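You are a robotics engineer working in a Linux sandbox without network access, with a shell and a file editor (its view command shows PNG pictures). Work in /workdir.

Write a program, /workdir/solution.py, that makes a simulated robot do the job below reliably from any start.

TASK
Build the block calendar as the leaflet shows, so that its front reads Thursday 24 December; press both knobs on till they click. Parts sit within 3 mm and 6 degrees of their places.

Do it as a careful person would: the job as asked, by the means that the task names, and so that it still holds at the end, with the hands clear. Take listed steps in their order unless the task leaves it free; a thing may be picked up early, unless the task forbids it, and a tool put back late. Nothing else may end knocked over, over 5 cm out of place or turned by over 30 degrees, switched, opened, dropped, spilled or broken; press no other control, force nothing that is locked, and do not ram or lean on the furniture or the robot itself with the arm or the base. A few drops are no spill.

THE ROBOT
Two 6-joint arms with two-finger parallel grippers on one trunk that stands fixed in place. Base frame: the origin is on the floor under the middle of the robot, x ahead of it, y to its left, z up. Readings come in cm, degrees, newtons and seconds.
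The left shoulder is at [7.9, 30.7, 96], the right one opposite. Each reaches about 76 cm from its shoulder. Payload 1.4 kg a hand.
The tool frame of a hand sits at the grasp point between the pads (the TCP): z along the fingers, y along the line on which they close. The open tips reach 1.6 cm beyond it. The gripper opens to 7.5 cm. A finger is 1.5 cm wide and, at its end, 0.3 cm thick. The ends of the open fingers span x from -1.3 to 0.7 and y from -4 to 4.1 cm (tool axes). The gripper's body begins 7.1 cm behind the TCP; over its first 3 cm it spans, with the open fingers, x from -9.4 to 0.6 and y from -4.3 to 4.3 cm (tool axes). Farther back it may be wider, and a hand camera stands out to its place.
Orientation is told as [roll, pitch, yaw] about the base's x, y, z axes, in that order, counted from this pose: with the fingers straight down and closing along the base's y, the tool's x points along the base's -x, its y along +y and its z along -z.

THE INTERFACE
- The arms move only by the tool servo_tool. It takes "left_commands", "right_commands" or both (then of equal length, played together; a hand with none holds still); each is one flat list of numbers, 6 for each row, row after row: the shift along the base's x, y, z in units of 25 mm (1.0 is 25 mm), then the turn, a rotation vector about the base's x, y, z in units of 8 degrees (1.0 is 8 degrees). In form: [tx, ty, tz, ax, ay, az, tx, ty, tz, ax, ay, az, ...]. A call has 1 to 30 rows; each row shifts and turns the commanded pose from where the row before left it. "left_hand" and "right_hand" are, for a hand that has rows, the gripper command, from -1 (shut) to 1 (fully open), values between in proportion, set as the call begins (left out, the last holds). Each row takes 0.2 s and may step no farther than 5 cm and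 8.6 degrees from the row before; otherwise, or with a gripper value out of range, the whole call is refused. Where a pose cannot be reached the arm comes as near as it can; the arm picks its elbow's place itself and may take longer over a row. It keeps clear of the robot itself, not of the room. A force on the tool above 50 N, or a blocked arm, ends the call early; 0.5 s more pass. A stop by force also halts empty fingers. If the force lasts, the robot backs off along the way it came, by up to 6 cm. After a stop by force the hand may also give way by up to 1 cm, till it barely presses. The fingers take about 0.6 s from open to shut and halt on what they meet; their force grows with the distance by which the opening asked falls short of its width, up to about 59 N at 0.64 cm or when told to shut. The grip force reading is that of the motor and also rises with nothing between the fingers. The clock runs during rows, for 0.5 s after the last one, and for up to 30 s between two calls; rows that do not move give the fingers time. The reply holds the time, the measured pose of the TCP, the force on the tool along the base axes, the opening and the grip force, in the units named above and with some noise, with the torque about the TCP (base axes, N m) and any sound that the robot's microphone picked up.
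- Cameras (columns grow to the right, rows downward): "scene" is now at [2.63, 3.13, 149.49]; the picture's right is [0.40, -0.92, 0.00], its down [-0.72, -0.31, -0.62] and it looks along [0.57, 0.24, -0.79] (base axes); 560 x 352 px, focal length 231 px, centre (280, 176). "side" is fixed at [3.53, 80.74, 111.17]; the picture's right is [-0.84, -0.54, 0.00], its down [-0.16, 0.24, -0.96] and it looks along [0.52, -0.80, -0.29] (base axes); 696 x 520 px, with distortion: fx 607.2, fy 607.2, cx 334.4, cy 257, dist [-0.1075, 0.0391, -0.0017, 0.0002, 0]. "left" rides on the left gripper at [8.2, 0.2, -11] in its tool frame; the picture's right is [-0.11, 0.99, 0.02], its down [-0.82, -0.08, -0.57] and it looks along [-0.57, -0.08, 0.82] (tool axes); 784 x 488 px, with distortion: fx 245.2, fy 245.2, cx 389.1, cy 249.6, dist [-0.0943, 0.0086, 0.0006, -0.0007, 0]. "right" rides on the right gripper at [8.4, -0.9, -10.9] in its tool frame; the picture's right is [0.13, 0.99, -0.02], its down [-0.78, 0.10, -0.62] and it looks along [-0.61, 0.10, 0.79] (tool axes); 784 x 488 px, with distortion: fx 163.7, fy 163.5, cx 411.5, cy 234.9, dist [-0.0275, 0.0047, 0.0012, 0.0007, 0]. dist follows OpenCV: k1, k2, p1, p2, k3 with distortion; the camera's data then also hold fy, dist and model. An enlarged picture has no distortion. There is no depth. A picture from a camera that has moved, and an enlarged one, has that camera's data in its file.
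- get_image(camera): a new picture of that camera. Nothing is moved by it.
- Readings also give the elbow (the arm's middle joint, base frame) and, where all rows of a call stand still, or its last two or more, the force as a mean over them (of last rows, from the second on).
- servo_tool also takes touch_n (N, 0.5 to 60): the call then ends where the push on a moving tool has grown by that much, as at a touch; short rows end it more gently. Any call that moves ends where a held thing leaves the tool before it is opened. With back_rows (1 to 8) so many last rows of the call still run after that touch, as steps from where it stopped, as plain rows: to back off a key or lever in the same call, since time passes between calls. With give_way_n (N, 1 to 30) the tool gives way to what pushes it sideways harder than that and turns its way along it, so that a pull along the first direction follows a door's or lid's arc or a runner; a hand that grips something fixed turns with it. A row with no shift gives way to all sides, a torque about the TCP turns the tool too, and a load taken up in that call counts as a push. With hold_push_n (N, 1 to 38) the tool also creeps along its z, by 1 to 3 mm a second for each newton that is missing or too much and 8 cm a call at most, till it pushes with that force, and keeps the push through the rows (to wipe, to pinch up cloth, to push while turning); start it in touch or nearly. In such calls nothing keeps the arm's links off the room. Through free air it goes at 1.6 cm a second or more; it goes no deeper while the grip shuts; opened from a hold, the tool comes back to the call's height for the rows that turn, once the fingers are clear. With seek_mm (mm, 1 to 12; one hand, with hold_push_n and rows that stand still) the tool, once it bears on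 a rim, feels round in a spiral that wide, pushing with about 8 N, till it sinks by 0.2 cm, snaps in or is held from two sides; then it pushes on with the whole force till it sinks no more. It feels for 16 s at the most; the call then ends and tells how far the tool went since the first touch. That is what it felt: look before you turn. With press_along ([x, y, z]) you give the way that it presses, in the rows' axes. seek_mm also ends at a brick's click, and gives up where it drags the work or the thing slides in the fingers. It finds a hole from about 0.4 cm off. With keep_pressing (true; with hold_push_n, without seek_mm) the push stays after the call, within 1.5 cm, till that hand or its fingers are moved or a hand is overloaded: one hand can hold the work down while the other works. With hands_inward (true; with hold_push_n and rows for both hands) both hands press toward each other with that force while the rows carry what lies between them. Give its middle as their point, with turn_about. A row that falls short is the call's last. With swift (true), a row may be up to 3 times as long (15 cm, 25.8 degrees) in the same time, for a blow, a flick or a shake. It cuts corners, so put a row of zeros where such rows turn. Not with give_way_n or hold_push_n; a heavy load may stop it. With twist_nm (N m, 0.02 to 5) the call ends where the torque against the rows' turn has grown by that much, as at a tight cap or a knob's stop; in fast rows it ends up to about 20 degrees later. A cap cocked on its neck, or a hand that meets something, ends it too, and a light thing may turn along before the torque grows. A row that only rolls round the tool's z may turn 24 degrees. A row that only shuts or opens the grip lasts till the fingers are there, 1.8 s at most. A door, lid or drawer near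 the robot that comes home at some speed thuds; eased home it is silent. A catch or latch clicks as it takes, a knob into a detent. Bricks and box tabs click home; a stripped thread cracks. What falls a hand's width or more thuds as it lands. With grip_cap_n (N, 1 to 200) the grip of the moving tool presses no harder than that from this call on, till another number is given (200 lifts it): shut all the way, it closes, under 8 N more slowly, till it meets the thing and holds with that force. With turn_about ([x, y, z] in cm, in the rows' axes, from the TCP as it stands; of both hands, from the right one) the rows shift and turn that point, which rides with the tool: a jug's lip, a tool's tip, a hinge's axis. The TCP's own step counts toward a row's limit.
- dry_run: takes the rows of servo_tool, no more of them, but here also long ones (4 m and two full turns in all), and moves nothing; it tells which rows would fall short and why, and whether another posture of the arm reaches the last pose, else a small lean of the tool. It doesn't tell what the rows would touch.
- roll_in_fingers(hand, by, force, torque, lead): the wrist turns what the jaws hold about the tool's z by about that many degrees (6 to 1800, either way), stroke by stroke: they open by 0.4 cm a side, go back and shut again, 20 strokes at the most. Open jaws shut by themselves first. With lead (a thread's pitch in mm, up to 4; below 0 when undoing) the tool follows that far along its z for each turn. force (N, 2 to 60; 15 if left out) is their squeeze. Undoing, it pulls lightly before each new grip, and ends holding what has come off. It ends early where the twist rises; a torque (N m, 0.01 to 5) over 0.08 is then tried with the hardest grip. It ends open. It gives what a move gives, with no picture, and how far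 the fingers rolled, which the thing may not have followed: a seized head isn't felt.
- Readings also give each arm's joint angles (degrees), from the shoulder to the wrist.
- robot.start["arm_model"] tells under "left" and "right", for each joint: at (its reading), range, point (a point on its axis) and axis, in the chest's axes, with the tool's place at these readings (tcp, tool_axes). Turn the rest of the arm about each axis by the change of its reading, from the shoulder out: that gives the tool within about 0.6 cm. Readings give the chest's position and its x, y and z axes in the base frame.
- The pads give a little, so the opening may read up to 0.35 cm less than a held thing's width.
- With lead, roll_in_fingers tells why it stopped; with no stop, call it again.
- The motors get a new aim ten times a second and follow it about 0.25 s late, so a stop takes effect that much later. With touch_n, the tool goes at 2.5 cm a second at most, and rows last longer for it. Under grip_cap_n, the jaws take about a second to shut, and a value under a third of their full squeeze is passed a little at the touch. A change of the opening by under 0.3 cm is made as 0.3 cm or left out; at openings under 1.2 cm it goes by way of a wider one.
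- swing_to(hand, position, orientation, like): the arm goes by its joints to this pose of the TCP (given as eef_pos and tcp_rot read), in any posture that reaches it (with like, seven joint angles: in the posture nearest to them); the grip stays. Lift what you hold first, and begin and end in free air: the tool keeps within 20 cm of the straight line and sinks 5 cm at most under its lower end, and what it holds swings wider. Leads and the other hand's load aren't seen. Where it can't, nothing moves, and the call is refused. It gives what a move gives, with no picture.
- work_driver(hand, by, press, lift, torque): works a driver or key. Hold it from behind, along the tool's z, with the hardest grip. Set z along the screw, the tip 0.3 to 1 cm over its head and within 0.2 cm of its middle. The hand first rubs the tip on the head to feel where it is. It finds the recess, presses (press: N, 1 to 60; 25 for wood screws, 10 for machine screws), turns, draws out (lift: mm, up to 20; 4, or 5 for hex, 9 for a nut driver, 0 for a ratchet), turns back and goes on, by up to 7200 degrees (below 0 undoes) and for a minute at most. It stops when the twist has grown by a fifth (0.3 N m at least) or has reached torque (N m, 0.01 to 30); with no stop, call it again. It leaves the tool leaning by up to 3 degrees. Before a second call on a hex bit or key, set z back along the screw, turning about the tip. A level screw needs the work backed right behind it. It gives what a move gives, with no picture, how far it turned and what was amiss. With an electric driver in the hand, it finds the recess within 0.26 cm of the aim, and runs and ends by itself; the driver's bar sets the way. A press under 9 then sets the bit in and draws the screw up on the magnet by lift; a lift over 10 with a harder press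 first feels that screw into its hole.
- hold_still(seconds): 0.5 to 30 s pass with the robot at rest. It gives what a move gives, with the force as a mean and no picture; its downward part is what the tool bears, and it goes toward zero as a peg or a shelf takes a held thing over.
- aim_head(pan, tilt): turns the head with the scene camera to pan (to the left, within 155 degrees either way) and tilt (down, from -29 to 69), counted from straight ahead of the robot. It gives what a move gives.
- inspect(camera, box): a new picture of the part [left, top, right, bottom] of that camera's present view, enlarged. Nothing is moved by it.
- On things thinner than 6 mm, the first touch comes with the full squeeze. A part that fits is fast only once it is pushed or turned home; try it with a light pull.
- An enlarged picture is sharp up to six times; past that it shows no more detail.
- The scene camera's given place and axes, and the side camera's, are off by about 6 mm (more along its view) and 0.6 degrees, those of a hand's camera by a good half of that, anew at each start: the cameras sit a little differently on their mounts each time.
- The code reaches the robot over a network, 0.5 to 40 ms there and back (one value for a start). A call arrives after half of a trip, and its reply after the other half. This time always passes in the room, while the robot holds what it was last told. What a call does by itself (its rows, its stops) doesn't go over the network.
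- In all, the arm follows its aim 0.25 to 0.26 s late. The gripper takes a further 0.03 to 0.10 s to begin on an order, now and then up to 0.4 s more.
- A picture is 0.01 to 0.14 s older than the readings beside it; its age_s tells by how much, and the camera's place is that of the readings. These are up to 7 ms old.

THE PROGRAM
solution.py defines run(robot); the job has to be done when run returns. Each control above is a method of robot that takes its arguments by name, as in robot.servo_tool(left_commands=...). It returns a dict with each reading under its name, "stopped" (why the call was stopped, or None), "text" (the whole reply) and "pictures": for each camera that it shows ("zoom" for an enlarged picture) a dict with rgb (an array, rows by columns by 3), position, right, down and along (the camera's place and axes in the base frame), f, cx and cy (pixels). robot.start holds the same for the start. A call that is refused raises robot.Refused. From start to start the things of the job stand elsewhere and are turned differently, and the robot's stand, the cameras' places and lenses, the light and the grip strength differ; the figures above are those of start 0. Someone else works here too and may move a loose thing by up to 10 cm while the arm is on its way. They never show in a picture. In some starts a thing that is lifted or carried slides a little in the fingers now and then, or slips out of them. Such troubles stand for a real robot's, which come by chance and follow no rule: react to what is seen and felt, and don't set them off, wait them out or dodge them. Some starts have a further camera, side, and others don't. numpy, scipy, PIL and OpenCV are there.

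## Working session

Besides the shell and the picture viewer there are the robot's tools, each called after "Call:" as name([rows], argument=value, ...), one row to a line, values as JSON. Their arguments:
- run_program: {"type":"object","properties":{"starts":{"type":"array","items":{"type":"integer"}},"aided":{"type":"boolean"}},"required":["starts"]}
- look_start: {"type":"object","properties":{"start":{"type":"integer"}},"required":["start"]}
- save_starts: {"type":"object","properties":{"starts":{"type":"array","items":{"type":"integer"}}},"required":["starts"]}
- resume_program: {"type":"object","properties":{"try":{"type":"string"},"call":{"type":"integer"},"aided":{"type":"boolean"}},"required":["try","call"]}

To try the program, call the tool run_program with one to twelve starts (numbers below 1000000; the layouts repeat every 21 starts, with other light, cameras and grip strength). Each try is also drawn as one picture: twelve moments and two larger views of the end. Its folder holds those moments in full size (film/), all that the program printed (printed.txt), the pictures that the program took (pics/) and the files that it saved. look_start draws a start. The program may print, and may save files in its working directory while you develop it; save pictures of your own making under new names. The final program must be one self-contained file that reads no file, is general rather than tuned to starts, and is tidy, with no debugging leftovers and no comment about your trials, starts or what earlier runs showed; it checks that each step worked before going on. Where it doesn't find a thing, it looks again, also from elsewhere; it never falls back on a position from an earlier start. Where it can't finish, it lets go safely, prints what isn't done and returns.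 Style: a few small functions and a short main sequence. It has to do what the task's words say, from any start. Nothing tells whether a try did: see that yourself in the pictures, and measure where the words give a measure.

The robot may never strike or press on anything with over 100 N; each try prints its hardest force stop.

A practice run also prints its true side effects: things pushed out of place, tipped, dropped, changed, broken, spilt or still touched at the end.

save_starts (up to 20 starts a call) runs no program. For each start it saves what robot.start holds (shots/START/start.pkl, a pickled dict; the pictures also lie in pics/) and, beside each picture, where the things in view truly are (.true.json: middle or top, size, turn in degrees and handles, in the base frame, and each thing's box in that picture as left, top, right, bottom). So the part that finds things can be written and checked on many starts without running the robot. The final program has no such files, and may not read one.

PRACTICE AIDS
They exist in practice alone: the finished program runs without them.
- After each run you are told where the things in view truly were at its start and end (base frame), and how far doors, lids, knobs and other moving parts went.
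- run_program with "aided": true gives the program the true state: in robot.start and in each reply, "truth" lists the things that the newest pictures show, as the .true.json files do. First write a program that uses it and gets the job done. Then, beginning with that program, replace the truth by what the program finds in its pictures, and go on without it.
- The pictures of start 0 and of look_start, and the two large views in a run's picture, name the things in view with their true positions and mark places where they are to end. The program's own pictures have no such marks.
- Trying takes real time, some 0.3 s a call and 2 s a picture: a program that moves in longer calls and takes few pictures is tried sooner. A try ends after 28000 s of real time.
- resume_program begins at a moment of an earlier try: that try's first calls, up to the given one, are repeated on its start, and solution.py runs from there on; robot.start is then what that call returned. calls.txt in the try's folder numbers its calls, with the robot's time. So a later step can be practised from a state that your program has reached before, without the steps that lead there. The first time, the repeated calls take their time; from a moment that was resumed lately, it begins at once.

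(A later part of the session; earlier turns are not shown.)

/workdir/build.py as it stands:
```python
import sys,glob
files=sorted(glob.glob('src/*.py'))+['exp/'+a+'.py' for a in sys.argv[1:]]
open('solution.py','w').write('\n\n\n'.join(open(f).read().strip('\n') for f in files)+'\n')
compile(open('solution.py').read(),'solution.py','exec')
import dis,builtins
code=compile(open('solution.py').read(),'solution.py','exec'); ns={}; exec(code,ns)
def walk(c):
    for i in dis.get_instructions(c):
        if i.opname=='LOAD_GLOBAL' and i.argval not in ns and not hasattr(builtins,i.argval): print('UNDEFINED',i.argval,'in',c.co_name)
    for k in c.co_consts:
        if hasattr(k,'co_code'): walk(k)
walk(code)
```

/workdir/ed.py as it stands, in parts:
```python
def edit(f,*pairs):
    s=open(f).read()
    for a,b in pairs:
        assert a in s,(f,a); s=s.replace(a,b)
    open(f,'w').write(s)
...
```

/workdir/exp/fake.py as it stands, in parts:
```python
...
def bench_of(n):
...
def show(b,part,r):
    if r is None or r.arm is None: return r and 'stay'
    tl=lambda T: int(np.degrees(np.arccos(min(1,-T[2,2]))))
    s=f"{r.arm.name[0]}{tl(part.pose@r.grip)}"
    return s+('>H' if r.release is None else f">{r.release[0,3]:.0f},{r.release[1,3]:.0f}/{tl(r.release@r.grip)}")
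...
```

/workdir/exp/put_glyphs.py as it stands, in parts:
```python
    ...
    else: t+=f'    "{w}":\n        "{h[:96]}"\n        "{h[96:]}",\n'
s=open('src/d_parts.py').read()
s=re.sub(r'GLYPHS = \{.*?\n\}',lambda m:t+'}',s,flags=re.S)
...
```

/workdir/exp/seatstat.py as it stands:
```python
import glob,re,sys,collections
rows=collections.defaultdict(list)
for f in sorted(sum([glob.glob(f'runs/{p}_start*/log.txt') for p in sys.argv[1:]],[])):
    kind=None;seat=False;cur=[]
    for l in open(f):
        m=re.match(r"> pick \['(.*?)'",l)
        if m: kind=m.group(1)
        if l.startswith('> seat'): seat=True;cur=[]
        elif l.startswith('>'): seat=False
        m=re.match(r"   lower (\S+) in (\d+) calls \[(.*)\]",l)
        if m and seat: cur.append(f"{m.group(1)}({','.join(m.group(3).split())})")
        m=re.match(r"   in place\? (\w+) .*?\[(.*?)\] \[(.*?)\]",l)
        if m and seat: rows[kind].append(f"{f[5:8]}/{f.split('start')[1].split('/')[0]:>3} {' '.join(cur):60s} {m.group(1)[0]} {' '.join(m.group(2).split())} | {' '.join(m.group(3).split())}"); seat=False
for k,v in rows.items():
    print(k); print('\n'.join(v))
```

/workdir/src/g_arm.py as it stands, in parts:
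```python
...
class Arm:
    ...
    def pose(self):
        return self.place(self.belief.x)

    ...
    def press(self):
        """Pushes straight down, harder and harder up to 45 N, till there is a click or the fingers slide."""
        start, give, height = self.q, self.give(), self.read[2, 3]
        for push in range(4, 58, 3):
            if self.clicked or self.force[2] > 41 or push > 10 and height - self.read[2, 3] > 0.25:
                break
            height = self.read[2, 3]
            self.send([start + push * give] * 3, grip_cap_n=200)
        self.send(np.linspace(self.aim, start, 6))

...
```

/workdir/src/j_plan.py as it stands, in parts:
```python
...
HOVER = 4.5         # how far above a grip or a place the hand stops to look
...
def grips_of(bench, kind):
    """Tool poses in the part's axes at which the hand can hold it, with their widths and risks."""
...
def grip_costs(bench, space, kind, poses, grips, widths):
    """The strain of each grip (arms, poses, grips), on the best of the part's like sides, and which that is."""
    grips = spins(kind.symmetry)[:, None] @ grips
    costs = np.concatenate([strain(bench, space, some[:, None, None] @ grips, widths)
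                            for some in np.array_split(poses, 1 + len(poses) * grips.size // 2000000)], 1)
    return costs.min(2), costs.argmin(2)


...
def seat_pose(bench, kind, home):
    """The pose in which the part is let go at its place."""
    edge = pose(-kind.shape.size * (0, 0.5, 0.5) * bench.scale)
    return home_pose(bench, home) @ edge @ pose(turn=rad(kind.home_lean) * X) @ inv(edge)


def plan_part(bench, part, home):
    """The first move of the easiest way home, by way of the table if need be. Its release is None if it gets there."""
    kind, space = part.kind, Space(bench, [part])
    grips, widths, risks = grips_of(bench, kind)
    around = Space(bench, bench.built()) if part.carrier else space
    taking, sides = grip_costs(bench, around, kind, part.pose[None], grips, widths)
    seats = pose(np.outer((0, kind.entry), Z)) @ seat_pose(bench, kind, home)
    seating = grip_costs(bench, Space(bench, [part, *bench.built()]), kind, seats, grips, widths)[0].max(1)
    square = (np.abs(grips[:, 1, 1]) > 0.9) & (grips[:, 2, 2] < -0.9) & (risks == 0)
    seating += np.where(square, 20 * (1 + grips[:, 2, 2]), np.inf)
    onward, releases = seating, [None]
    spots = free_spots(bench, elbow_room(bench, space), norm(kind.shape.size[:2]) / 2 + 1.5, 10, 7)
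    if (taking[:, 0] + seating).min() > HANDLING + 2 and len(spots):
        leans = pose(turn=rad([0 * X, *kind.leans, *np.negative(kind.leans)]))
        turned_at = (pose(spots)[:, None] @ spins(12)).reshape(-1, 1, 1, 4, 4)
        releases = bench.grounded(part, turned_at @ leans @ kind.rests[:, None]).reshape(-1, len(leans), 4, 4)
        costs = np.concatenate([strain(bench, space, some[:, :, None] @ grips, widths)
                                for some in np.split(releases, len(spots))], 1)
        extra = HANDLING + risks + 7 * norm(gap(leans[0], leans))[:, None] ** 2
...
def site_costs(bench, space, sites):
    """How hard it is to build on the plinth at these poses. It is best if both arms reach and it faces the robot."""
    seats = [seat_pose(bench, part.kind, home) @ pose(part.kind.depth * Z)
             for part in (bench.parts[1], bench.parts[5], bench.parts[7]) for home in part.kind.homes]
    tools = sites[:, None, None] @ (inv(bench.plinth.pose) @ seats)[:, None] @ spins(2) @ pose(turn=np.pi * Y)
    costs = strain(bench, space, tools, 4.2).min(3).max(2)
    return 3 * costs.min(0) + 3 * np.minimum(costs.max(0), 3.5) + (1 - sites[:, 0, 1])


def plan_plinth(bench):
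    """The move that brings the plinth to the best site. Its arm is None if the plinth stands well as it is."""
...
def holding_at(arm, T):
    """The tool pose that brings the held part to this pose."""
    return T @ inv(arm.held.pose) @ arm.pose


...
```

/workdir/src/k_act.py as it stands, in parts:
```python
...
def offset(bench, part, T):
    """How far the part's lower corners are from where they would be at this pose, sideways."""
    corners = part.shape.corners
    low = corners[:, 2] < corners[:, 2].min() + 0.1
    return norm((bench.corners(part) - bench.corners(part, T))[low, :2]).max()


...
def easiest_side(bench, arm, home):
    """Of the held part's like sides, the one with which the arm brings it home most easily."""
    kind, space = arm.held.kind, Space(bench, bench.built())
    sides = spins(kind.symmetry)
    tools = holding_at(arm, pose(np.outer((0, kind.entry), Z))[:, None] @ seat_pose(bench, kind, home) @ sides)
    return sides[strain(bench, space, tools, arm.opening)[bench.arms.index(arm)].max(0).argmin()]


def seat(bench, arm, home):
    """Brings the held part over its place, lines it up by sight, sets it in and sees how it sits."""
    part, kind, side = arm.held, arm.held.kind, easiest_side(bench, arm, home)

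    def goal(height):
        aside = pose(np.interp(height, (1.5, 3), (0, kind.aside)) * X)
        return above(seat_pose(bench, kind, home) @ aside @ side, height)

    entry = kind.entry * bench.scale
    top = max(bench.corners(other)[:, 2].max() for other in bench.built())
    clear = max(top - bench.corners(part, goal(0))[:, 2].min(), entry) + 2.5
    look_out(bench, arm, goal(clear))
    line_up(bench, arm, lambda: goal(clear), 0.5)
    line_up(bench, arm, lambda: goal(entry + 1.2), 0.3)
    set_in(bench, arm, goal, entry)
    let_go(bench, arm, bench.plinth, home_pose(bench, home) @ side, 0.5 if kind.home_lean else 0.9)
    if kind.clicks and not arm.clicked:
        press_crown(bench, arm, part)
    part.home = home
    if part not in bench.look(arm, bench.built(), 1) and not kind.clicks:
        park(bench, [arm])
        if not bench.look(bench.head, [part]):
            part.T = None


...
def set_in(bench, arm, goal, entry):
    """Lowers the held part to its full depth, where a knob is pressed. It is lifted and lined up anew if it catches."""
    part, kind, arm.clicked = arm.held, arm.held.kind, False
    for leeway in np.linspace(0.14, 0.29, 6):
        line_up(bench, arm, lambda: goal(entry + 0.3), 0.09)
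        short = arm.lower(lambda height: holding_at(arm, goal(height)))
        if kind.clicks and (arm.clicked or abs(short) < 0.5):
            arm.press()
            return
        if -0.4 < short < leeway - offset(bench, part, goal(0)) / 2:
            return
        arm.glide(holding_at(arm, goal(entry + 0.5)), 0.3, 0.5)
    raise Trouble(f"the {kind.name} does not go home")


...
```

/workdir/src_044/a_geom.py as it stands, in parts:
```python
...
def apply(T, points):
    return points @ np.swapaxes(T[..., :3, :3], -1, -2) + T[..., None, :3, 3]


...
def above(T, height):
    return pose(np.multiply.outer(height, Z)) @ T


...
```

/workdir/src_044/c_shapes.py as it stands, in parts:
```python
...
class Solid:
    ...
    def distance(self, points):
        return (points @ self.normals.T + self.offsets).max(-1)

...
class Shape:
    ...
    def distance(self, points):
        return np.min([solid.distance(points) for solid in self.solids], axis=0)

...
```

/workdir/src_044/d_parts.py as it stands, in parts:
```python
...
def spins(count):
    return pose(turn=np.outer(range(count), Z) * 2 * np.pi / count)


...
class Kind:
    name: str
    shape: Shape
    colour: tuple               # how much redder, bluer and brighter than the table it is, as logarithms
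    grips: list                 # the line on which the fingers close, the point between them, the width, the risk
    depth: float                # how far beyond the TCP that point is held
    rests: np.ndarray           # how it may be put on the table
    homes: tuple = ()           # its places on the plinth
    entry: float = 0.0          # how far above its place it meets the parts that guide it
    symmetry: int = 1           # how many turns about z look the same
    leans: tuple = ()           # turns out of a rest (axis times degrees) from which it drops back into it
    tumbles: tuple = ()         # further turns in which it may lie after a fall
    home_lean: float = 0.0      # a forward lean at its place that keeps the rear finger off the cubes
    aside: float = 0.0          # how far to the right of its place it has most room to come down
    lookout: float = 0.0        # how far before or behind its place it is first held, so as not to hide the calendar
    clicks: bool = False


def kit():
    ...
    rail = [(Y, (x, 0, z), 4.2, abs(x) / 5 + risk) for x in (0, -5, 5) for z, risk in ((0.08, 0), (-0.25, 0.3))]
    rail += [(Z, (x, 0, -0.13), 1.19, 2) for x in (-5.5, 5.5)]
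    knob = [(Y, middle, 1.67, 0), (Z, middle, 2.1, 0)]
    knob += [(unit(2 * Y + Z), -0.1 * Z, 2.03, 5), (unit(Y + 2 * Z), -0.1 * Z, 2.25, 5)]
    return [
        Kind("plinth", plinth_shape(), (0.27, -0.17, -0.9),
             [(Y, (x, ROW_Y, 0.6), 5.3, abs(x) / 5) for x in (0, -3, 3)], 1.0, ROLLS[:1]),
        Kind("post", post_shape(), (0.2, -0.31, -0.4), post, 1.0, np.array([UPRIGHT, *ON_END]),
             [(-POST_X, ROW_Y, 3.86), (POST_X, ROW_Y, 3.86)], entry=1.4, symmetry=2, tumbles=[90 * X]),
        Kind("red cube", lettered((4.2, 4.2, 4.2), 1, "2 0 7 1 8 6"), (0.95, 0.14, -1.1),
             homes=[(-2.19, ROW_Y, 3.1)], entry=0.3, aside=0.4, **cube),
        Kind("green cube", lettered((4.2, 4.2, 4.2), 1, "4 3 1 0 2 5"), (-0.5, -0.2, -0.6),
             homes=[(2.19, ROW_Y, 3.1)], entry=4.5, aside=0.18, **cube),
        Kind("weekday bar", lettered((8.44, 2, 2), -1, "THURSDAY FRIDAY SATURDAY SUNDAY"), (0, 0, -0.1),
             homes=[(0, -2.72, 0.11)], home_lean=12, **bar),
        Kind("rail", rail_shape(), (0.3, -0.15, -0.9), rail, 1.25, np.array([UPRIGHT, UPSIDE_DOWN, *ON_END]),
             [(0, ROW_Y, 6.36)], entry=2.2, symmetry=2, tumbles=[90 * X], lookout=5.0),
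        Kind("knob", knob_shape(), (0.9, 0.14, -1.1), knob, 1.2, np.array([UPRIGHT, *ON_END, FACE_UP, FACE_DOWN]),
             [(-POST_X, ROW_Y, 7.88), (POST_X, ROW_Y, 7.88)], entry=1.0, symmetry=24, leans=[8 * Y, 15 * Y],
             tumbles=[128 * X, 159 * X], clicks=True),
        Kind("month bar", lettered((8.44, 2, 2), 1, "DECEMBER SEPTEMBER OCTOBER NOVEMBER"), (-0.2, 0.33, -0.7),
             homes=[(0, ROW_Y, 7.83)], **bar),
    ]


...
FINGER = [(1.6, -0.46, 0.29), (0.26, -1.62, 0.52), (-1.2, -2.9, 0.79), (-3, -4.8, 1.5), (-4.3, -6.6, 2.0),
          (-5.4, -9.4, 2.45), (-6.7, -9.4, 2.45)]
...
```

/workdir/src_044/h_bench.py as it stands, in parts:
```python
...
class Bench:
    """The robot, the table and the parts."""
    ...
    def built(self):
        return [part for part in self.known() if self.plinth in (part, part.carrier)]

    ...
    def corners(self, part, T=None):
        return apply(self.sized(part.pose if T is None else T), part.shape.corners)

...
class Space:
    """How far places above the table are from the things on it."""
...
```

```bash
cd /workdir && python3 build.py; for d in runs/047_*; do echo $d; grep -B3 "   press" $d/log.txt | grep "lower\|press" | tr '\n' ' ' | tr -s ' '; echo; done; python3 - <<'EOF'
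import re,glob
for d in ['runs/047_start63','runs/047_start66']:
    M={int(l.split()[0]):l.strip() for l in open(d+'/moves.txt')}
    P=re.findall(r'press CROWN (\d+) (\d+) (\w+)',open(d+'/log.txt').read())
    for a,b,ok in P[:3] if '63' in d else P[:1]:
        print(d,ok)
        for c in range(int(a)-1,int(b)+1): print('  ',' '.join(M.get(c,'').split()))
EOF
```

```text
runs/047_start20
 lower 0.00 in 7 calls [0.05 0.02] press held 900 905 True lower 0.22 in 4 calls [-0.06 0.01] press CROWN 1002 1007 True 
runs/047_start47
 lower 0.09 in 6 calls [ 0.02 -0.04] press held 685 695 True lower 0.14 in 4 calls [ 0.13 -0.04] press CROWN 826 833 True 
runs/047_start61
 lower 0.12 in 6 calls [ 0.05 -0.03] press held 627 631 True lower 0.14 in 4 calls [-0. -0.02] press CROWN 729 733 True 
runs/047_start62
 lower 0.11 in 7 calls [-0.03 0.04] press held 728 736 True lower 0.09 in 4 calls [0.05 0.05] press CROWN 832 839 True 
runs/047_start63
 lower 0.15 in 6 calls [0.03 0.03] press held 625 632 False lower -0.12 in 5 calls [0.05 0.05] press CROWN 648 658 False lower -0.08 in 5 calls [0.06 0.04] press CROWN 671 682 False lower -0.13 in 6 calls [ 0.02 -0.03] press CROWN 700 710 False lower -0.02 in 5 calls [ 0.07 -0.05] press CROWN 778 788 False lower -0.01 in 4 calls [0.03 0.02] press CROWN 802 812 False lower 0.02 in 4 calls [0.09 0. ] press CROWN 828 838 False lower -0.01 in 4 calls [0.07 0.02] press CROWN 905 915 True lower 0.03 in 4 calls [ 0.08 -0.05] press CROWN 1040 1048 True 
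runs/047_start64
 lower 0.02 in 7 calls [-0.07 0.04] press held 729 730 True 
runs/047_start66
 lower 0.16 in 6 calls [ 0.06 -0.05] press held 861 870 False lower -0.02 in 4 calls [ 0. -0.] press CROWN 885 894 True lower -0.02 in 4 calls [0.11 0.05] press CROWN 1039 1047 True 
runs/047_start70
 lower 0.07 in 6 calls [-0.01 0.02] press held 801 808 True lower 0.02 in 4 calls [0.19 0. ] press CROWN 937 941 True 
runs/047_start63 False
   647 r 1 p [40.74 -2.34 84.8 ] F [2.2 0.8 2.1] lead [-0.1 -0. 0.3 -0.3 -0.1 -0.1] w 0.62
   
   649 r 3 p [40.72 -2.37 84.71] F [1.3 0.8 4. ] lead [ 0.1 1.3 0.7 -0.1 0.2 0.1] w 0.62
   650 r 3 p [40.67 -2.37 84.64] F [0.5 0.1 7.6] lead [-0. 2.3 1.2 -0.2 0.1 -0. ] w 0.62
   651 r 3 p [40.64 -2.4 84.56] F [-1.1 -0.9 10.5] lead [-0. 3.3 1.7 -0.2 0.1 -0. ] w 0.63
   652 r 3 p [40.63 -2.41 84.51] F [-2.5 -2.4 12.6] lead [ 0. 4.2 2.3 -0.4 0.2 -0. ] w 0.64
   653 r 3 p [40.58 -2.43 84.47] F [ 0.1 0.1 16.4] lead [-0. 5.3 2.8 -0.5 0.2 -0. ] w 0.63
   654 r 3 p [40.5 -2.44 84.35] F [ 0.4 0.6 20.4] lead [-0.1 6.2 3.2 -0.6 0.3 0. ] w 0.64
   655 r 3 p [40.41 -2.51 84.27] F [-0.6 -0.8 22.6] lead [-0.1 6.9 4.2 -1.2 0.2 0. ] w 0.64
   656 r 3 p [40.3 -2.61 84.11] F [ 0.8 0.3 26.8] lead [-0.1 7.9 4.4 -1.3 0.3 0. ] w 0.64
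   657 r 3 p [40.2 -2.66 83.79] F [ 1.3 0.8 28.7] lead [-0.1 8.5 5.1 -1.5 0.3 0.1] w 0.64
   658 r 6 p [40.64 -2.35 84.79] F [-1. -2.4 1.2] lead [-0. 0. -0.1 -0.1 0.1 -0. ] w 0.63
runs/047_start63 False
   670 r 1 p [40.73 -2.32 84.8 ] F [-1.4 -1.7 1.6] lead [ 0. 0.1 0.1 -0.1 -0. -0.1] w 0.62
   
   672 r 3 p [40.68 -2.33 84.73] F [-3. -2.9 2.3] lead [-0. 1.2 0.9 -0.3 0.1 0.1] w 0.62
   673 r 3 p [40.67 -2.34 84.66] F [1.2 0.9 6.9] lead [-0. 2.3 1.3 -0.2 0.1 0.1] w 0.62
   674 r 3 p [40.62 -2.37 84.61] F [0.4 0. 9.9] lead [-0.1 3.3 1.7 -0.3 0. 0. ] w 0.63
   675 r 3 p [40.66 -2.4 84.55] F [-1.1 -1.2 12.8] lead [ 0. 4. 2.9 -0.9 0.1 0.1] w 0.63
   676 r 3 p [40.53 -2.43 84.48] F [-0.6 -0.7 16.9] lead [-0.1 5.2 3. -0.8 0.2 0.1] w 0.64
   677 r 3 p [40.44 -2.52 84.35] F [-1.7 -1.2 18.5] lead [-0. 6.1 3.4 -0.9 0.2 0.1] w 0.64
   678 r 3 p [40.41 -2.49 84.31] F [ 0.3 -0.1 22.7] lead [-0.1 7. 4.1 -1.2 0.2 0.1] w 0.64
   679 r 3 p [40.26 -2.59 84.13] F [-0.7 -0.9 25.4] lead [-0.1 8. 4.4 -1.3 0.2 0.1] w 0.64
   680 r 3 p [40.22 -2.61 83.95] F [ 1.3 0.8 28.4] lead [-0.1 8.6 5.3 -1.7 0.3 0.1] w 0.64
   681 r 3 p [40.14 -2.71 83.61] F [-1.2 -1.1 30.4] lead [-0.1 9.3 5.6 -1.6 0.3 -0. ] w 0.64
   682 r 6 p [40.65 -2.37 84.82] F [3.2 2.9 0.8] lead [ 0. -0.1 0.2 -0.4 0. -0.1] w 0.62
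runs/047_start63 False
   699 r 1 p [40.7 -2.38 84.73] F [-1.3 -1.8 1. ] lead [-0.1 0.1 -0. -0.1 -0.1 0. ] w 0.62
   
   701 r 3 p [40.66 -2.34 84.7 ] F [1.1 0.5 4.4] lead [-0. 1.3 0.9 -0.2 0.1 0.1] w 0.62
   702 r 3 p [40.63 -2.34 84.61] F [0.8 0.2 8. ] lead [-0.1 2.2 1.4 -0.3 0.1 0. ] w 0.62
   703 r 3 p [40.59 -2.34 84.56] F [ 1.1 0.4 10.6] lead [-0.1 3.2 2. -0.5 0.1 0.1] w 0.63
   704 r 3 p [40.54 -2.38 84.5 ] F [ 0.9 0.3 14.4] lead [-0.1 4.3 2.4 -0.5 0.2 0.1] w 0.63
   705 r 3 p [40.56 -2.44 84.41] F [-0.8 -0. 17.8] lead [-0. 5.2 3. -0.6 0.2 0.1] w 0.64
   706 r 3 p [40.52 -2.42 84.36] F [-1.3 -1. 19.8] lead [-0.1 6.1 3.6 -0.8 0.2 0. ] w 0.64
   707 r 3 p [40.39 -2.49 84.25] F [-0.8 -1.1 23.6] lead [-0.1 7. 4.1 -1.1 0.2 -0. ] w 0.64
   708 r 3 p [40.27 -2.62 84.09] F [-1.3 -1. 26.7] lead [-0.1 8. 4.4 -1.3 0.2 0. ] w 0.64
   709 r 3 p [40.13 -2.68 83.64] F [-1.8 -1.5 27.7] lead [-0.1 8.5 4.9 -1.3 0.2 0. ] w 0.64
   710 r 6 p [40.66 -2.37 84.77] F [-1.3 -0.8 0.8] lead [ 0. -0.1 0.3 -0.3 0.1 -0.1] w 0.62
runs/047_start66 True
   884 r 1 p [34.57 -1.92 85.45] F [3.4 3.1 3.3] lead [-0.2 0.1 0.1 -0.1 -0.1 -0.1] w 0.76
   
   886 r 3 p [34.55 -1.96 85.35] F [-0.9 -0.7 3.8] lead [0. 1.2 0.7 0. 0.2 0.1] w 0.76
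   887 r 3 p [34.58 -2. 85.3 ] F [0.4 0.2 7. ] lead [0.1 2.1 1.2 0.1 0.3 0. ] w 0.76
   888 r 3 p [34.56 -2.03 85.23] F [ 0.3 0.3 12. ] lead [ 0.1 3. 1.7 0.1 0.5 -0. ] w 0.76
   889 r 3 p [34.5 -2.1 85.18] F [ 1.9 1.9 14.6] lead [0.1 4. 2. 0.1 0.5 0. ] w 0.77
   890 r 3 p [34.45 -2.11 85.09] F [ 0.2 0.3 17.6] lead [ 0. 4.8 2.5 0.2 0.6 -0.1] w 0.77
   891 r 3 p [34.4 -2.22 85.01] F [ 0.3 0.3 20.5] lead [ 0.1 5.7 3. 0. 0.8 -0.1] w 0.78
   892 r 3 p [34.38 -2.3 84.92] F [ 0.2 0.4 22.7] lead [ 0.1 6.6 3.4 0.1 0.8 -0.2] w 0.78
   893 r 3 p [34.21 -2.38 84.69] F [-0.6 -0.5 24.4] lead [-0. 7.4 3.6 0.1 0.8 -0.2] w 0.77
   894 r 6 p [34.47 -2.14 85.31] F [-2.8 -2.9 -0.1] lead [ 0.1 0. -0.4 -0.1 0. 0.1] w 0.74
```

```bash
cd /workdir && python3 exp/seatstat.py 047 | awk 'NF<4 || gsub(/\(/,"(")>1'; grep -B1 TRUE runs/047_start20/log.txt | cut -c1-260; grep -B7 "does not reach" runs/047_*/log.txt | cut -c1-200
```

```text
post
047/ 20 0.30(0.15,0.06) 0.23(0.01,0.) 0.19(0.16,0.07) 0.16(0.07,-0.01) T -0.08 -0. 0.06 | -0.1 0. -0.
047/ 47 1.27(-0.15,0.15) -0.10(-0.01,-0.01)                          T 0.01 -0.06 -0.02 | -0.2 -0.3 -0.3
047/ 64 0.01(0.24,0.04) -0.07(0.03,-0.08)                            T -0.07 -0.02 0.1 | -0.4 -0.4 -0.4
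047/ 64 1.36(0.05,-0.21) -0.03(-0.03,-0.02)                          T -0.03 -0.09 0.03 | 0. -0.6 0.1
red cube
047/ 61 0.22(0.17,-0.07) 0.07(-0.03,0.08)                            T -0.08 -0.02 0.02 | -0.2 1. 0.
green cube
047/ 66 0.38(0.09,-0.03) 0.04(0.04,-0.02)                            T -0.07 0.01 0.06 | 0.1 -0.4 -0.2
047/ 70 0.10(-0.1,-0.08) 0.32(-0.13,0.19) 0.28(-0.09,-0.03) 0.01(-0.02,-0.06) T -0.02 -0. 0.04 | 0.1 0.7 0.1
weekday bar
047/ 64 -0.06(0.45,0.16) -0.02(0.22,0.14)                            T -0.08 -0.01 0.02 | 1.5 0.9 0.1
047/ 66 0.17(0.02,-0.15) 0.11(0.05,-0.01)                            T -0.12 -0.03 0.18 | 0.2 0.5 0.3
rail
knob
047/ 20 0.24(-0.04,0.03) 0.22(-0.06,0.01)                            T -0.08 -0.07 0.06 | 0.2 0.3 0.
047/ 47 0.11(0.06,-0.05) 0.14(0.13,-0.04)                            T 0.01 -0.05 0.08 | 0.4 -0.2 0.
047/ 61 0.15(-0.08,-0.02) 0.14(-0.,-0.02)                            T -0.03 -0.01 0.13 | -0.3 0.9 0.2
047/ 62 0.17(-0.03,0.02) 0.09(0.05,0.05)                             T -0.07 -0.01 0.11 | 0.4 -0.2 -0.1
047/ 63 0.01(0.01,0.12) -0.01(0.07,0.02)                             T 0. -0.04 0.1 | -0.1 -0.1 -0.
047/ 63 0.11(-0.09,-0.04) 0.03(0.08,-0.05)                           T 0.02 -0.04 0.08 | 0.1 0.5 0.
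047/ 66 0.16(0.06,-0.05) -0.02(0.,-0.)                               T 0.03 -0.09 0.07 | -0.1 -0.2 0.1
047/ 66 0.95(0.11,-0.19) 0.16(-0.,-0.01) -0.02(0.11,0.05)            T 0.04 -0. 0.17 | -0.3 0. 0.2
047/ 70 0.09(0.16,0.05) 0.02(0.19,0.)                                T 0.02 -0.11 0.1 | 0.3 0.1 -0.
month bar
047/ 47 0.17(0.01,0.27) -0.03(-0.,0.16)                              T -0.09 0.08 0.05 | 0.5 0.3 0.1
047/ 64 0.26(0.2,0.06) 0.03(-0.07,0.)                                T 0.05 0. -0.21 | -0.7 -1.3 0.3
047/ 70 0.44(0.03,-0.1) 0.12(-0.05,-0.08)                            T -0.16 0.02 -0.12 | 0. 2.3 0.4
   lower 0.16 in 5 calls [ 0.13 -0.  ]
   TRUE []
--
   lower 0.30 in 9 calls [0.15 0.06]
   TRUE [('side', [-5.39, 1.47, 3.89], 0.0, 1)]
--
   lower 0.23 in 9 calls [0.01 0.  ]
   TRUE [('side', [-5.44, 1.39, 3.89], 0.0, 0)]
--
   lower 0.19 in 10 calls [0.16 0.07]
   TRUE [('side', [-5.44, 1.39, 3.89], 0.0, 0)]
--
   lower 0.16 in 8 calls [ 0.07 -0.01]
   TRUE [('side', [-5.42, 1.38, 3.89], 0.0, 0)]
--
   lower 1.09 in 14 calls [-0.1  -0.05]
   TRUE [('red', [-2.28, 1.37, 3.13], 0.0, 0), ('green', [2.31, 1.43, 4.17], 0.0, 0), ('side', [-5.42, 1.38, 3.89], 1.0, 0), ('side', [5.37, 1.47, 3.89], 1.0, 0)]
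--
   lower 1.17 in 14 calls [-0.11 -0.15]
   TRUE [('red', [-2.28, 1.37, 3.13], 1.0, 0), ('green', [2.36, 1.51, 4.27], 0.0, 1), ('side', [-5.42, 1.38, 3.89], 1.0, 0), ('side', [5.37, 1.47, 3.89], 1.0, 0)]
--
   lower 1.12 in 16 calls [-0.11 -0.18]
   TRUE [('red', [-2.07, 1.36, 3.23], 2.0, 2), ('green', [2.44, 1.47, 4.27], 0.0, 1), ('side', [-5.42, 1.38, 3.89], 0.0, 0), ('side', [5.45, 1.42, 3.89], 1.0, 0)]
--
   lower 1.31 in 15 calls [-0.3  -0.19]
   TRUE [('red', [-1.85, 1.35, 3.13], -1.0, 0), ('green', [2.52, 1.42, 4.46], 0.0, 1), ('side', [-5.42, 1.38, 3.89], 0.0, 0), ('side', [5.45, 1.42, 3.89], 1.0, 0)]
--
   lower 1.15 in 17 calls [-0.05 -0.17]
   TRUE [('red', [-1.94, 1.4, 3.13], 0.0, 0), ('green', [2.44, 1.47, 4.27], 0.0, 1), ('side', [-5.42, 1.38, 3.89], 0.0, 0), ('side', [5.45, 1.42, 3.89], 1.0, 0)]
--
   lower 1.13 in 18 calls [ 0.   -0.19]
   TRUE [('red', [-1.94, 1.4, 3.13], 2.0, 2), ('green', [2.44, 1.47, 4.27], 0.0, 1), ('side', [-5.47, 1.29, 3.89], 1.0, 0), ('side', [5.41, 1.34, 3.89], 1.0, 0)]
--
   lower 0.24 in 6 calls [-0.04  0.03]
   TRUE [('red', [-2.07, 1.36, 3.13], 0.0, 0), ('green', [2.18, 1.39, 3.13], 0.0, 0), ('weekday', [0.14, -2.68, 0.09], 0.0, 0), ('side', [-5.42, 1.38, 3.89], 0.0, 0), ('side', [5.45, 1.42, 3.89], 0.0, 0), ('top', [-0.02, 1.53, 6.36], 0.0, 0), ('red', [5.37, 1.
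runs/047_start62/log.txt-> plan_part ['weekday bar'] 0.5s at [32.86 37.34 74.11] up [ 0. -0.  1.] left q [-24.  21. 138.  21.  90. 113.] tilt 0.0 home
runs/047_start62/log.txt-> pick ['weekday bar'] call 498 t=444
runs/047_start62/log.txt-      v501 l weekday bar True m0.92 sh1.00 chi1 [-0.13 -0.   -0.13] [ 0.2  0.  -0.3]
runs/047_start62/log.txt-      v503 l weekday bar True m0.90 sh1.00 chi3 [ 0.01 -0.11 -0.19] [ 0.1 -0.2  0.2]
runs/047_start62/log.txt-      v505 l weekday bar True m0.88 sh1.00 chi1 [-0.   -0.06 -0.06] [ 0.2 -0.2  0.3]
runs/047_start62/log.txt-      v509 l weekday bar True m0.92 sh0.69 chi0 [ 0.    0.01 -0.06] [ 0.5 -0.   0.1]
runs/047_start62/log.txt-> seat ['left'] call 509 t=455
runs/047_start62/log.txt:Setback: the left arm does not reach
--
runs/047_start66/log.txt-> pick ['weekday bar'] call 458 t=415
runs/047_start66/log.txt-      v462 r rail        True m0.79 sh1.00 chi1 [ 0.24 -0.11  0.21] [0.5 0.2 0.2]
runs/047_start66/log.txt-      v463 r weekday bar True m0.93 sh1.00 chi0 [-0.03  0.03 -0.01] [ 0.1 -0.  -0. ]
runs/047_start66/log.txt-      v465 r weekday bar True m0.92 sh1.00 chi1 [-0.04 -0.07 -0.1 ] [ 0.2 -0.1  0.1]
runs/047_start66/log.txt-      v467 r weekday bar True m0.90 sh1.00 chi1 [-0.03 -0.05 -0.08] [ 0.  -0.2  0.1]
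runs/047_start66/log.txt-      v471 r weekday bar True m0.92 sh0.69 chi3 [ 0.01 -0.25  0.17] [0.9 0.5 0.2]
runs/047_start66/log.txt-> seat ['right'] call 471 t=428
runs/047_start66/log.txt:Setback: the right arm does not reach
--
runs/047_start66/log.txt-> plan_part ['weekday bar'] 0.5s at [ 43.98 -30.86  74.93] up [ 0. -0.  1.] right q [ -1.  34. 111.  20.  90.  -1.] tilt 15.0 home
runs/047_start66/log.txt-> pick ['weekday bar'] call 507 t=455
runs/047_start66/log.txt-      v510 r weekday bar True m0.93 sh1.00 chi1 [ 0.17 -0.06  0.01] [ 0.4  0.1 -0.3]
runs/047_start66/log.txt-      v512 r weekday bar True m0.88 sh1.00 chi0 [-0.02 -0.05 -0.01] [ 0.2 -0.  -0. ]
runs/047_start66/log.txt-      v514 r weekday bar True m0.86 sh1.00 chi0 [-0.02 -0.01 -0.01] [ 0.1  0.1 -0.1]
runs/047_start66/log.txt-      v518 r weekday bar True m0.87 sh0.70 chi0 [-0.02 -0.01  0.01] [ 0.6 -0.   0.1]
runs/047_start66/log.txt-> seat ['right'] call 518 t=465
runs/047_start66/log.txt:Setback: the right arm does not reach
```

```bash
cd /workdir && n=$(grep -n "green cube does not go home" runs/047_start20/log.txt | cut -d: -f1); head -$n runs/047_start20/log.txt | grep "plan_part\|> pick\|> seat\|lower\|green cube  True" | tail -32 | cut -c1-170; tail -n +$n runs/047_start20/log.txt | grep -m3 "in hand\|plan_part"| cut -c1-170; grep -h "plan_part \['green" runs/04[37]*/log.txt | grep home | sed 's/.*tilt//' | sort | uniq -c; c=$(head -$n runs/047_start20/log.txt | grep "> seat" | tail -1 | awk '{print $5}'); awk -v c=$c '$1>c+4 && $1<c+30' runs/047_start20/moves.txt | tr -s ' '
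```

```text
> pick ['red cube'] call 326 t=284
> seat ['right'] call 340 t=303
   lower -0.01 in 5 calls [ 0.11 -0.01]
      v369 s green cube  True m0.87 sh1.00 chi0 [ 0.04 -0.02 -0.06] [ 0. -0.  0.]
> plan_part ['green cube'] 0.5s at [21.36 42.12 75.32] up [-0. -0.  1.] left q [-44.  36. 119.  48.  86.   9.] tilt 22.0 home
> pick ['green cube'] call 385 t=339
      v389 l green cube  True m0.91 sh1.00 chi1 [-0.04  0.07 -0.01] [ 0.  -0.1  0.2]
      v391 l green cube  True m0.91 sh1.00 chi1 [ 0.08 -0.08 -0.04] [0.2 0.1 0. ]
      v393 l green cube  True m0.90 sh1.00 chi0 [-0.02 -0.01 -0.04] [-0.1  0.   0. ]
      v397 l green cube  True m0.86 sh0.87 chi1 [ 0.01  0.11 -0.02] [-0.2 -0.2  0.1]
> seat ['left'] call 397 t=351
      v400 l green cube  True m0.89 sh0.87 chi0 [ 0.   -0.   -0.01] [-0.1  0.  -0.2]
      v402 l green cube  True m0.90 sh0.87 chi0 [-0.    0.   -0.02] [-0.1 -0.1 -0.1]
      v403 l green cube  True m0.90 sh0.87 chi0 [-0.    0.   -0.01] [-0.1 -0.  -0.1]
      v405 l green cube  True m0.91 sh0.87 chi0 [ 0.01  0.   -0.03] [-0.   0.1  0. ]
      v406 l green cube  True m0.88 sh0.87 chi0 [ 0.01  0.   -0.03] [0.  0.2 0.1]
      v413 l green cube  True m0.90 sh0.87 chi0 [ 0.01  0.   -0.02] [-0.  0.  0.]
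   lower 1.09 in 14 calls [-0.1  -0.05]
      v430 l green cube  True m0.90 sh0.87 chi0 [ 0.   -0.   -0.02] [-0.  -0.1  0. ]
      v438 l green cube  True m0.91 sh0.87 chi0 [ 0.   -0.   -0.02] [-0. -0.  0.]
   lower 1.17 in 14 calls [-0.11 -0.15]
      v456 l green cube  True m0.92 sh0.87 chi0 [ 0.    0.   -0.02] [-0.1  0.1  0.1]
   lower 1.12 in 16 calls [-0.11 -0.18]
      v475 l green cube  True m0.92 sh0.87 chi0 [ 0.    0.   -0.03] [-0.2  0.   0.1]
      v478 l green cube  True m0.91 sh0.87 chi0 [ 0.    0.   -0.02] [-0.  -0.   0.1]
      v483 l green cube  True m0.91 sh0.87 chi0 [ 0.    0.   -0.02] [-0.   0.1  0.1]
   lower 1.31 in 15 calls [-0.3  -0.19]
      v502 l green cube  True m0.91 sh0.87 chi0 [ 0.   -0.   -0.02] [-0.   0.1  0.1]
   lower 1.15 in 17 calls [-0.05 -0.17]
      v522 l green cube  True m0.91 sh0.87 chi0 [-0.   -0.   -0.01] [ 0.  -0.1  0. ]
      v530 l green cube  True m0.90 sh0.87 chi0 [ 0.  0. -0.] [ 0.1 -0.  -0. ]
   lower 1.13 in 18 calls [ 0.   -0.19]
   in hand [0.17 0.01 2.04] low 0.06
> plan_part ['green cube'] 0.5s at [38.87 10.17 75.29] up [-0. -0.  1.] right q [51. 62. 58. 46. 88. -9.] tilt 15.0 home
   in hand [0.12 0.01 1.89] low 2.31
      9  0.0 home
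      3  15.0 home
      2  22.0 home
      1  23.0 home
      2  7.0 home
      5  8.0 home
404 l 7 p [ 30.42 -11.13 85.23] F [0.9 0. 0.7] lead [ 0.1 0.7 0. -0.3 -0.3 0. ] w 4.38
407 l 2 p [ 30.81 -11.19 84.68] F [ 5.3 -4.7 0.2] lead [ 0. 0.8 0.6 -0.3 0.4 0.3] w 4.38
408 l 1 p [ 30.5 -11.1 84.55] F [-3.3 4.2 -0.7] lead [ 0.1 0.3 0.1 -0. 0. 0.1] w 4.38
409 l 1 p [ 30.73 -11.23 84.73] F [-2.3 2.5 -1.3] lead [-0. 0. -0. -0.2 0. 0.2] w 4.38
410 l 1 p [ 30.39 -11.07 84.29] F [-1.3 2.9 0.6] lead [-0.1 0.5 -0.6 0.4 0.1 -0. ] w 4.38
411 l 1 p [ 30.96 -11.41 85.03] F [-1.9 2.3 -0.8] lead [-0. 0.1 0.8 0.1 0.1 0. ] w 4.38
412 l 1 p [ 30.58 -11.23 84.62] F [ 3.5 -3.2 0.1] lead [ 0. 0.1 0.4 -0.4 0. 0.1] w 4.38
414 l 1 p [ 30.6 -11.02 84.11] F [ 1.2 -0.9 1.2] lead [-0. 0.7 0.1 -0.4 0.1 0. ] w 4.38
415 l 1 p [ 30.57 -11.19 83.86] F [0.5 0.4 1.6] lead [ 0.1 1.2 -0. -0.2 0.2 0. ] w 4.38
416 l 1 p [ 30.65 -11.08 83.56] F [-4.1 3. -0.5] lead [ 0. 1.1 -0.6 -0.5 0.2 -0.1] w 4.38
417 l 1 p [ 30.52 -11.13 82.98] F [-2.1 2. 0. ] lead [ 0.1 0.2 0.8 -1.1 0.1 0.1] w 4.38
418 l 1 p [ 30.97 -11.35 82.89] F [ 7.1 -5.6 -1. ] lead [ 0.1 -0.8 1.5 -0.8 0.2 0.1] w 4.38
419 l 1 p [ 30.64 -11.33 82.43] F [ 1.6 -1.4 0.5] lead [ 0. 0.6 0.7 -0.3 0. -0.3] w 4.38
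420 l 1 p [ 30.74 -11.12 82.11] F [-2.1 1.8 1. ] lead [-0.1 1. 0.3 -0.3 0.2 -0.1] w 4.38
421 l 1 p [ 30.76 -11.18 81.71] F [ 3.1 -3.3 -0.1] lead [ 0. 0.7 0.3 -0.4 0.1 -0.1] w 4.38
422 l 1 p [ 30.72 -11.04 81.16] F [ 2.7 -3.6 1. ] lead [-0.1 0.8 0. -0.1 -0.3 -0.1] w 4.38
423 l 1 p [ 30.66 -11.12 80.79] F [-4.7 5.8 0. ] lead [-0.2 0.9 -0.3 -0.5 0. -0.1] w 4.38
424 l 1 p [ 30.75 -11.08 80.68] F [-1.1 -0.3 1.7] lead [-0.2 1.2 0.3 -0.6 0. 0. ] w 4.38
425 l 1 p [ 30.68 -11.15 80.64] F [-1.7 1.7 2.4] lead [-0.1 1.4 0.2 -1. 0.5 0. ] w 4.38
426 l 1 p [ 30.75 -11.11 80.65] F [-1. 0.4 3.1] lead [-0.2 1.6 0.7 -1.4 0.3 -0.1] w 4.38
```

```bash
cd /workdir && cat > /tmp/e4.py <<'EOF'
from ed import *
edit('src/g_arm.py',
("""            if self.clicked or self.force[2] > 41 or push > 10 and height - self.read[2, 3] > 0.25:
""","""            sliding = self.held and push > 10 and height - self.read[2, 3] > 0.25
            if self.clicked or sliding or self.force[2] > 41:
"""),
("till there is a click or the fingers slide.","till there is a click or the pads slide."))
edit('src/d_parts.py',
("""    symmetry: int = 1 ""","""    slack: float = 0.0          # how far short of its place it may stop and still be well within its guide
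    symmetry: int = 1 """),
("entry=1.4, symmetry=2,","entry=1.4, slack=0.25, symmetry=2,"),
("""entry=1.0, symmetry=24, leans=[8 * Y, 15 * Y],
             tumbles""","""entry=1.0, slack=0.35, symmetry=24,
             leans=[8 * Y, 15 * Y], tumbles"""))
edit('src/j_plan.py',
('''def plan_part(bench''','''def headroom(bench, part, home):
    """How far above its place the part is carried to pass over the calendar."""
    top = max(bench.corners(other)[:, 2].max() for other in bench.built() if other is not part)
    bottom = bench.corners(part, seat_pose(bench, part.kind, home))[:, 2].min()
    return max(top - bottom, part.kind.entry * bench.scale) + 2.5


def descent(bench, part, home):
    """The part's poses at its place and on the way down to it."""
    heights = [0, max(headroom(bench, part, home) - HOVER, part.kind.entry)]
    return above(seat_pose(bench, part.kind, home), heights)


def fouls(bench, part, tools, widths):
    """Whether, at these tool poses, a finger's slanted edge comes down on a neighbour that is flush with the part."""
    (tip, near, _), (root, far, _) = FINGER[0], FINGER[3]
    edges = apply(tools, np.linspace((near, 0, tip), (far, 0, root), 60) + (widths / 2 - 0.15)[:, None, None] * Y)
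    return np.any([bench.distance(other, edges).min(-1) < 0.02 for other in bench.built() if other is not part], 0)


def seating_costs(bench, part, home, grips, widths, risks):
    """For each arm and grip, how awkward it is to set the part in. It has to be held by its front and back."""
    poses = descent(bench, part, home)
    costs = grip_costs(bench, Space(bench, [part, *bench.built()]), part.kind, poses, grips, widths)[0].max(1)
    square = (np.abs(grips[:, 1, 1]) > 0.9) & (grips[:, 2, 2] < -0.9) & (risks == 0)
    return costs + np.where(square & ~fouls(bench, part, poses[0] @ grips, widths), 20 * (1 + grips[:, 2, 2]), np.inf)


def plan_part(bench'''),
("""    seats = pose(np.outer((0, kind.entry), Z)) @ seat_pose(bench, kind, home)
    seating = grip_costs(bench, Space(bench, [part, *bench.built()]), kind, seats, grips, widths)[0].max(1)
    square = (np.abs(grips[:, 1, 1]) > 0.9) & (grips[:, 2, 2] < -0.9) & (risks == 0)
    seating += np.where(square, 20 * (1 + grips[:, 2, 2]), np.inf)
""","""    seating = seating_costs(bench, part, home, grips, widths, risks)
"""),
("""    seats = [seat_pose(bench, part.kind, home) @ pose(part.kind.depth * Z)
             for part in (bench.parts[1], bench.parts[5], bench.parts[7]) for home in part.kind.homes]
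""","""    post, weekday, knob = (bench.parts[k].kind for k in (1, 5, 7))
    seats = [above(seat_pose(bench, kind, home) @ pose(kind.depth * Z), height)
             for kind, height in ((post, 0), (weekday, 0), (weekday, 7), (knob, 0)) for home in kind.homes]
"""))
edit('src/k_act.py',
("""    kind, space = arm.held.kind, Space(bench, bench.built())
    sides = spins(kind.symmetry)
    tools = holding_at(arm, pose(np.outer((0, kind.entry), Z))[:, None] @ seat_pose(bench, kind, home) @ sides)
""","""    sides, space = spins(arm.held.kind.symmetry), Space(bench, bench.built())
    tools = holding_at(arm, descent(bench, arm.held, home)[:, None] @ sides)
"""),
("""    entry = kind.entry * bench.scale
    top = max(bench.corners(other)[:, 2].max() for other in bench.built())
    clear = max(top - bench.corners(part, goal(0))[:, 2].min(), entry) + 2.5
""","""    entry, clear = kind.entry * bench.scale, headroom(bench, part, home)
"""),
("""    set_in(bench, arm, goal, entry)
    let_go""","""    set_in(bench, arm, goal, entry)
    if kind.clicks:
        arm.press()
    let_go"""),
("Lowers the held part to its full depth, where a knob is pressed. It is","Lowers the held part till it bears at its full depth. It is"),
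("""        if kind.clicks and (arm.clicked or abs(short) < 0.5):
            arm.press()
            return
        if -0.4 < short < leeway - offset(bench, part, goal(0)) / 2:
""","""        if kind.clicks and arm.clicked or -0.4 < short < leeway - offset(bench, part, goal(0)) / 2:
"""),
("for leeway in np.linspace(0.14, 0.29, 6):","for leeway in kind.slack + np.linspace(0.14, 0.29, 6):"))
EOF
python3 - <<'EOF'
import sys; sys.path.insert(0,'/workdir')
exec(open('/tmp/e4.py').read())
EOF
python3 build.py; awk 'length>120' src/*.py
cat > /tmp/t.py <<'EOF'
exec(open('/workdir/exp/fake.py').read())
Bench.look_at_fingers=lambda s,a:None
for n in map(int,sys.argv[1:]):
    b=bench_of(n); m=plan_plinth(b); out=[]
    if m is None: print(n,'drag'); continue
    if m.arm: b.plinth.T=m.rest
    T=b.plinth.pose; out.append(f"{n}: site {T[0,3]:.0f},{T[1,3]:.0f} yaw {np.degrees(np.arctan2(T[1,0],T[0,0])):.0f}")
    for p in b.parts[1:]:
        taken=[o.home for o in b.built()]; home=next(h for h in p.kind.homes if h not in taken)
        g,w,r=grips_of(b,p.kind); sq=(np.abs(g[:,1,1])>.9)&(g[:,2,2]<-.9)&(r==0)
        f=fouls(b,p,seat_pose(b,p.kind,home)@g,w)
        if n in(0,1) and (f&sq).any(): print(p.kind.name,[(int(x[1,1]),round(np.degrees(np.arcsin(x[2,0])))) for x in g[f&sq]],sq.sum())
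        out.append(str(show(b,p,plan_part(b,p,home))) if p.T is not None else '?')
        p.T,p.carrier,p.home=pose(np.multiply(home,b.scale)),b.plinth,home
    print(' '.join(out),flush=True)
EOF
nproc; for s in "0 2 4 8 9" "1 3 10 11 13" "5 6 14 15 17" "7 12 16 18 19"; do OMP_NUM_THREADS=1 python3 /tmp/t.py $s & done; wait
```

```text
2
5: site 31,-6 yaw -135 l7>H l0>H r0>42,17/63 l22>H l0>H r45>47,-13/45 l15>32,13/0 r37>40,-13/7 None
red cube [(0, 7), (-1, 15), (-1, 22)] 14
green cube [(0, 7), (-1, 15), (-1, 22), (0, 7), (1, 15), (1, 22)] 14
0: site 33,-3 yaw -135 l7>H l0>H l15>44,-28/63 l0>H r30>44,-29/30 r45>47,-11/45 l29>37,12/44 l7>32,13/7 l0>33,15/62
7 drag
12: site 32,7 yaw -45 l37>37,23/37 l7>H l22>43,-5/65 r0>H r0>H r22>H r0>32,-13/0 r45>37,-8/45 l7>42,-18/62
red cube [(0, 7), (-1, 15), (-1, 22)] 14
green cube [(0, 7), (-1, 15), (-1, 22), (0, 7), (1, 15), (1, 22)] 14
1: site 36,30 yaw -60 l0>H l7>H l30>39,12/44 r22>35,6/22 None l45>43,3/45 r30>27,7/44 r44>27,-7/37 l0>35,-6/62
6: site 31,7 yaw -45 l30>44,30/30 r37>40,16/37 r7>42,19/55 l7>H r7>H r0>H r44>31,-8/30 r0>32,-13/0 None
3: site 32,-8 yaw -135 l0>H l0>29,7/0 l45>46,21/71 l0>H r7>31,10/7 None l30>33,13/0 ? l7>43,23/62
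2: site 31,-5 yaw -135 l0>H l7>H l7>43,-21/55 l30>46,-9/30 l0>H r45>47,-12/45 l30>43,5/44 l22>43,23/7 l7>46,-11/62
16: site 32,-7 yaw -135 l30>41,-16/30 r52>47,-11/52 l0>47,-11/63 r7>43,-25/7 r7>28,8/7 r29>37,-25/29 None r22>31,13/22 l7>43,25/62
14: site 31,5 yaw -45 l0>H l37>40,11/37 l0>47,-23/63 l7>H l0>H r22>H r30>26,-7/44 r44>26,-7/30 r14>44,-25/63
10: site 31,6 yaw -45 r15>H l7>H r7>40,-3/55 r0>H l0>H r0>H r30>25,-0/44 r30>42,-3/45 r7>32,-12/62
18: site 31,-6 yaw -135 l0>H l7>H l14>28,15/63 r7>H r0>H None l44>27,8/30 l0>32,13/0 l0>32,12/62
4: site 31,-10 yaw -135 l0>H l7>H l30>47,-13/45 l37>47,-13/37 r30>44,-27/30 r7>H l30>41,1/30 l45>41,1/37 l7>43,21/62
15: site 26,-0 yaw 90 l7>H l0>H l37>39,11/37 l22>33,15/22 r15>41,3/15 l45>42,10/45 r7>33,-15/7 l0>33,15/0 l7>40,13/62
11: site 31,-6 yaw -135 l0>H l0>H l7>46,-21/55 r30>43,-38/30 r0>H r7>H l14>43,4/14 r44>43,-21/30 l7>32,12/62
19: site 31,7 yaw -45 l7>H l7>H r7>35,-5/63 l7>H l0>H None r45>28,-7/30 r44>28,-7/30 r30>34,-17/30
8: site 33,7 yaw -45 l52>44,30/52 r37>25,-0/37 r37>48,-1/37 l15>H r0>H r0>H r44>29,-7/30 l7>37,-9/22 l45>31,-11/45
17: site 33,-7 yaw -135 l0>H l0>H l37>43,4/52 r45>29,8/30 r7>H r37>44,-28/37 l22>33,14/7 l37>33,14/7 l14>31,11/63
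13: site 30,8 yaw -45 l0>H l7>H r7>42,19/55 l0>H r7>H r0>H r44>28,-7/37 l0>41,15/0 l7>34,-17/62
9: site 32,-2 yaw -150 r22>H l22>H r37>44,28/68 r7>H r7>H r7>H r37>39,-21/37 r7>33,-16/7 l7>34,16/62
```

```bash
cd /workdir && rm -rf src_048 && cp -r src src_048 && python3 build.py dev; df -h /workdir | tail -1
```

```text
/dev/vda        252G   21G   62G  25% /
```

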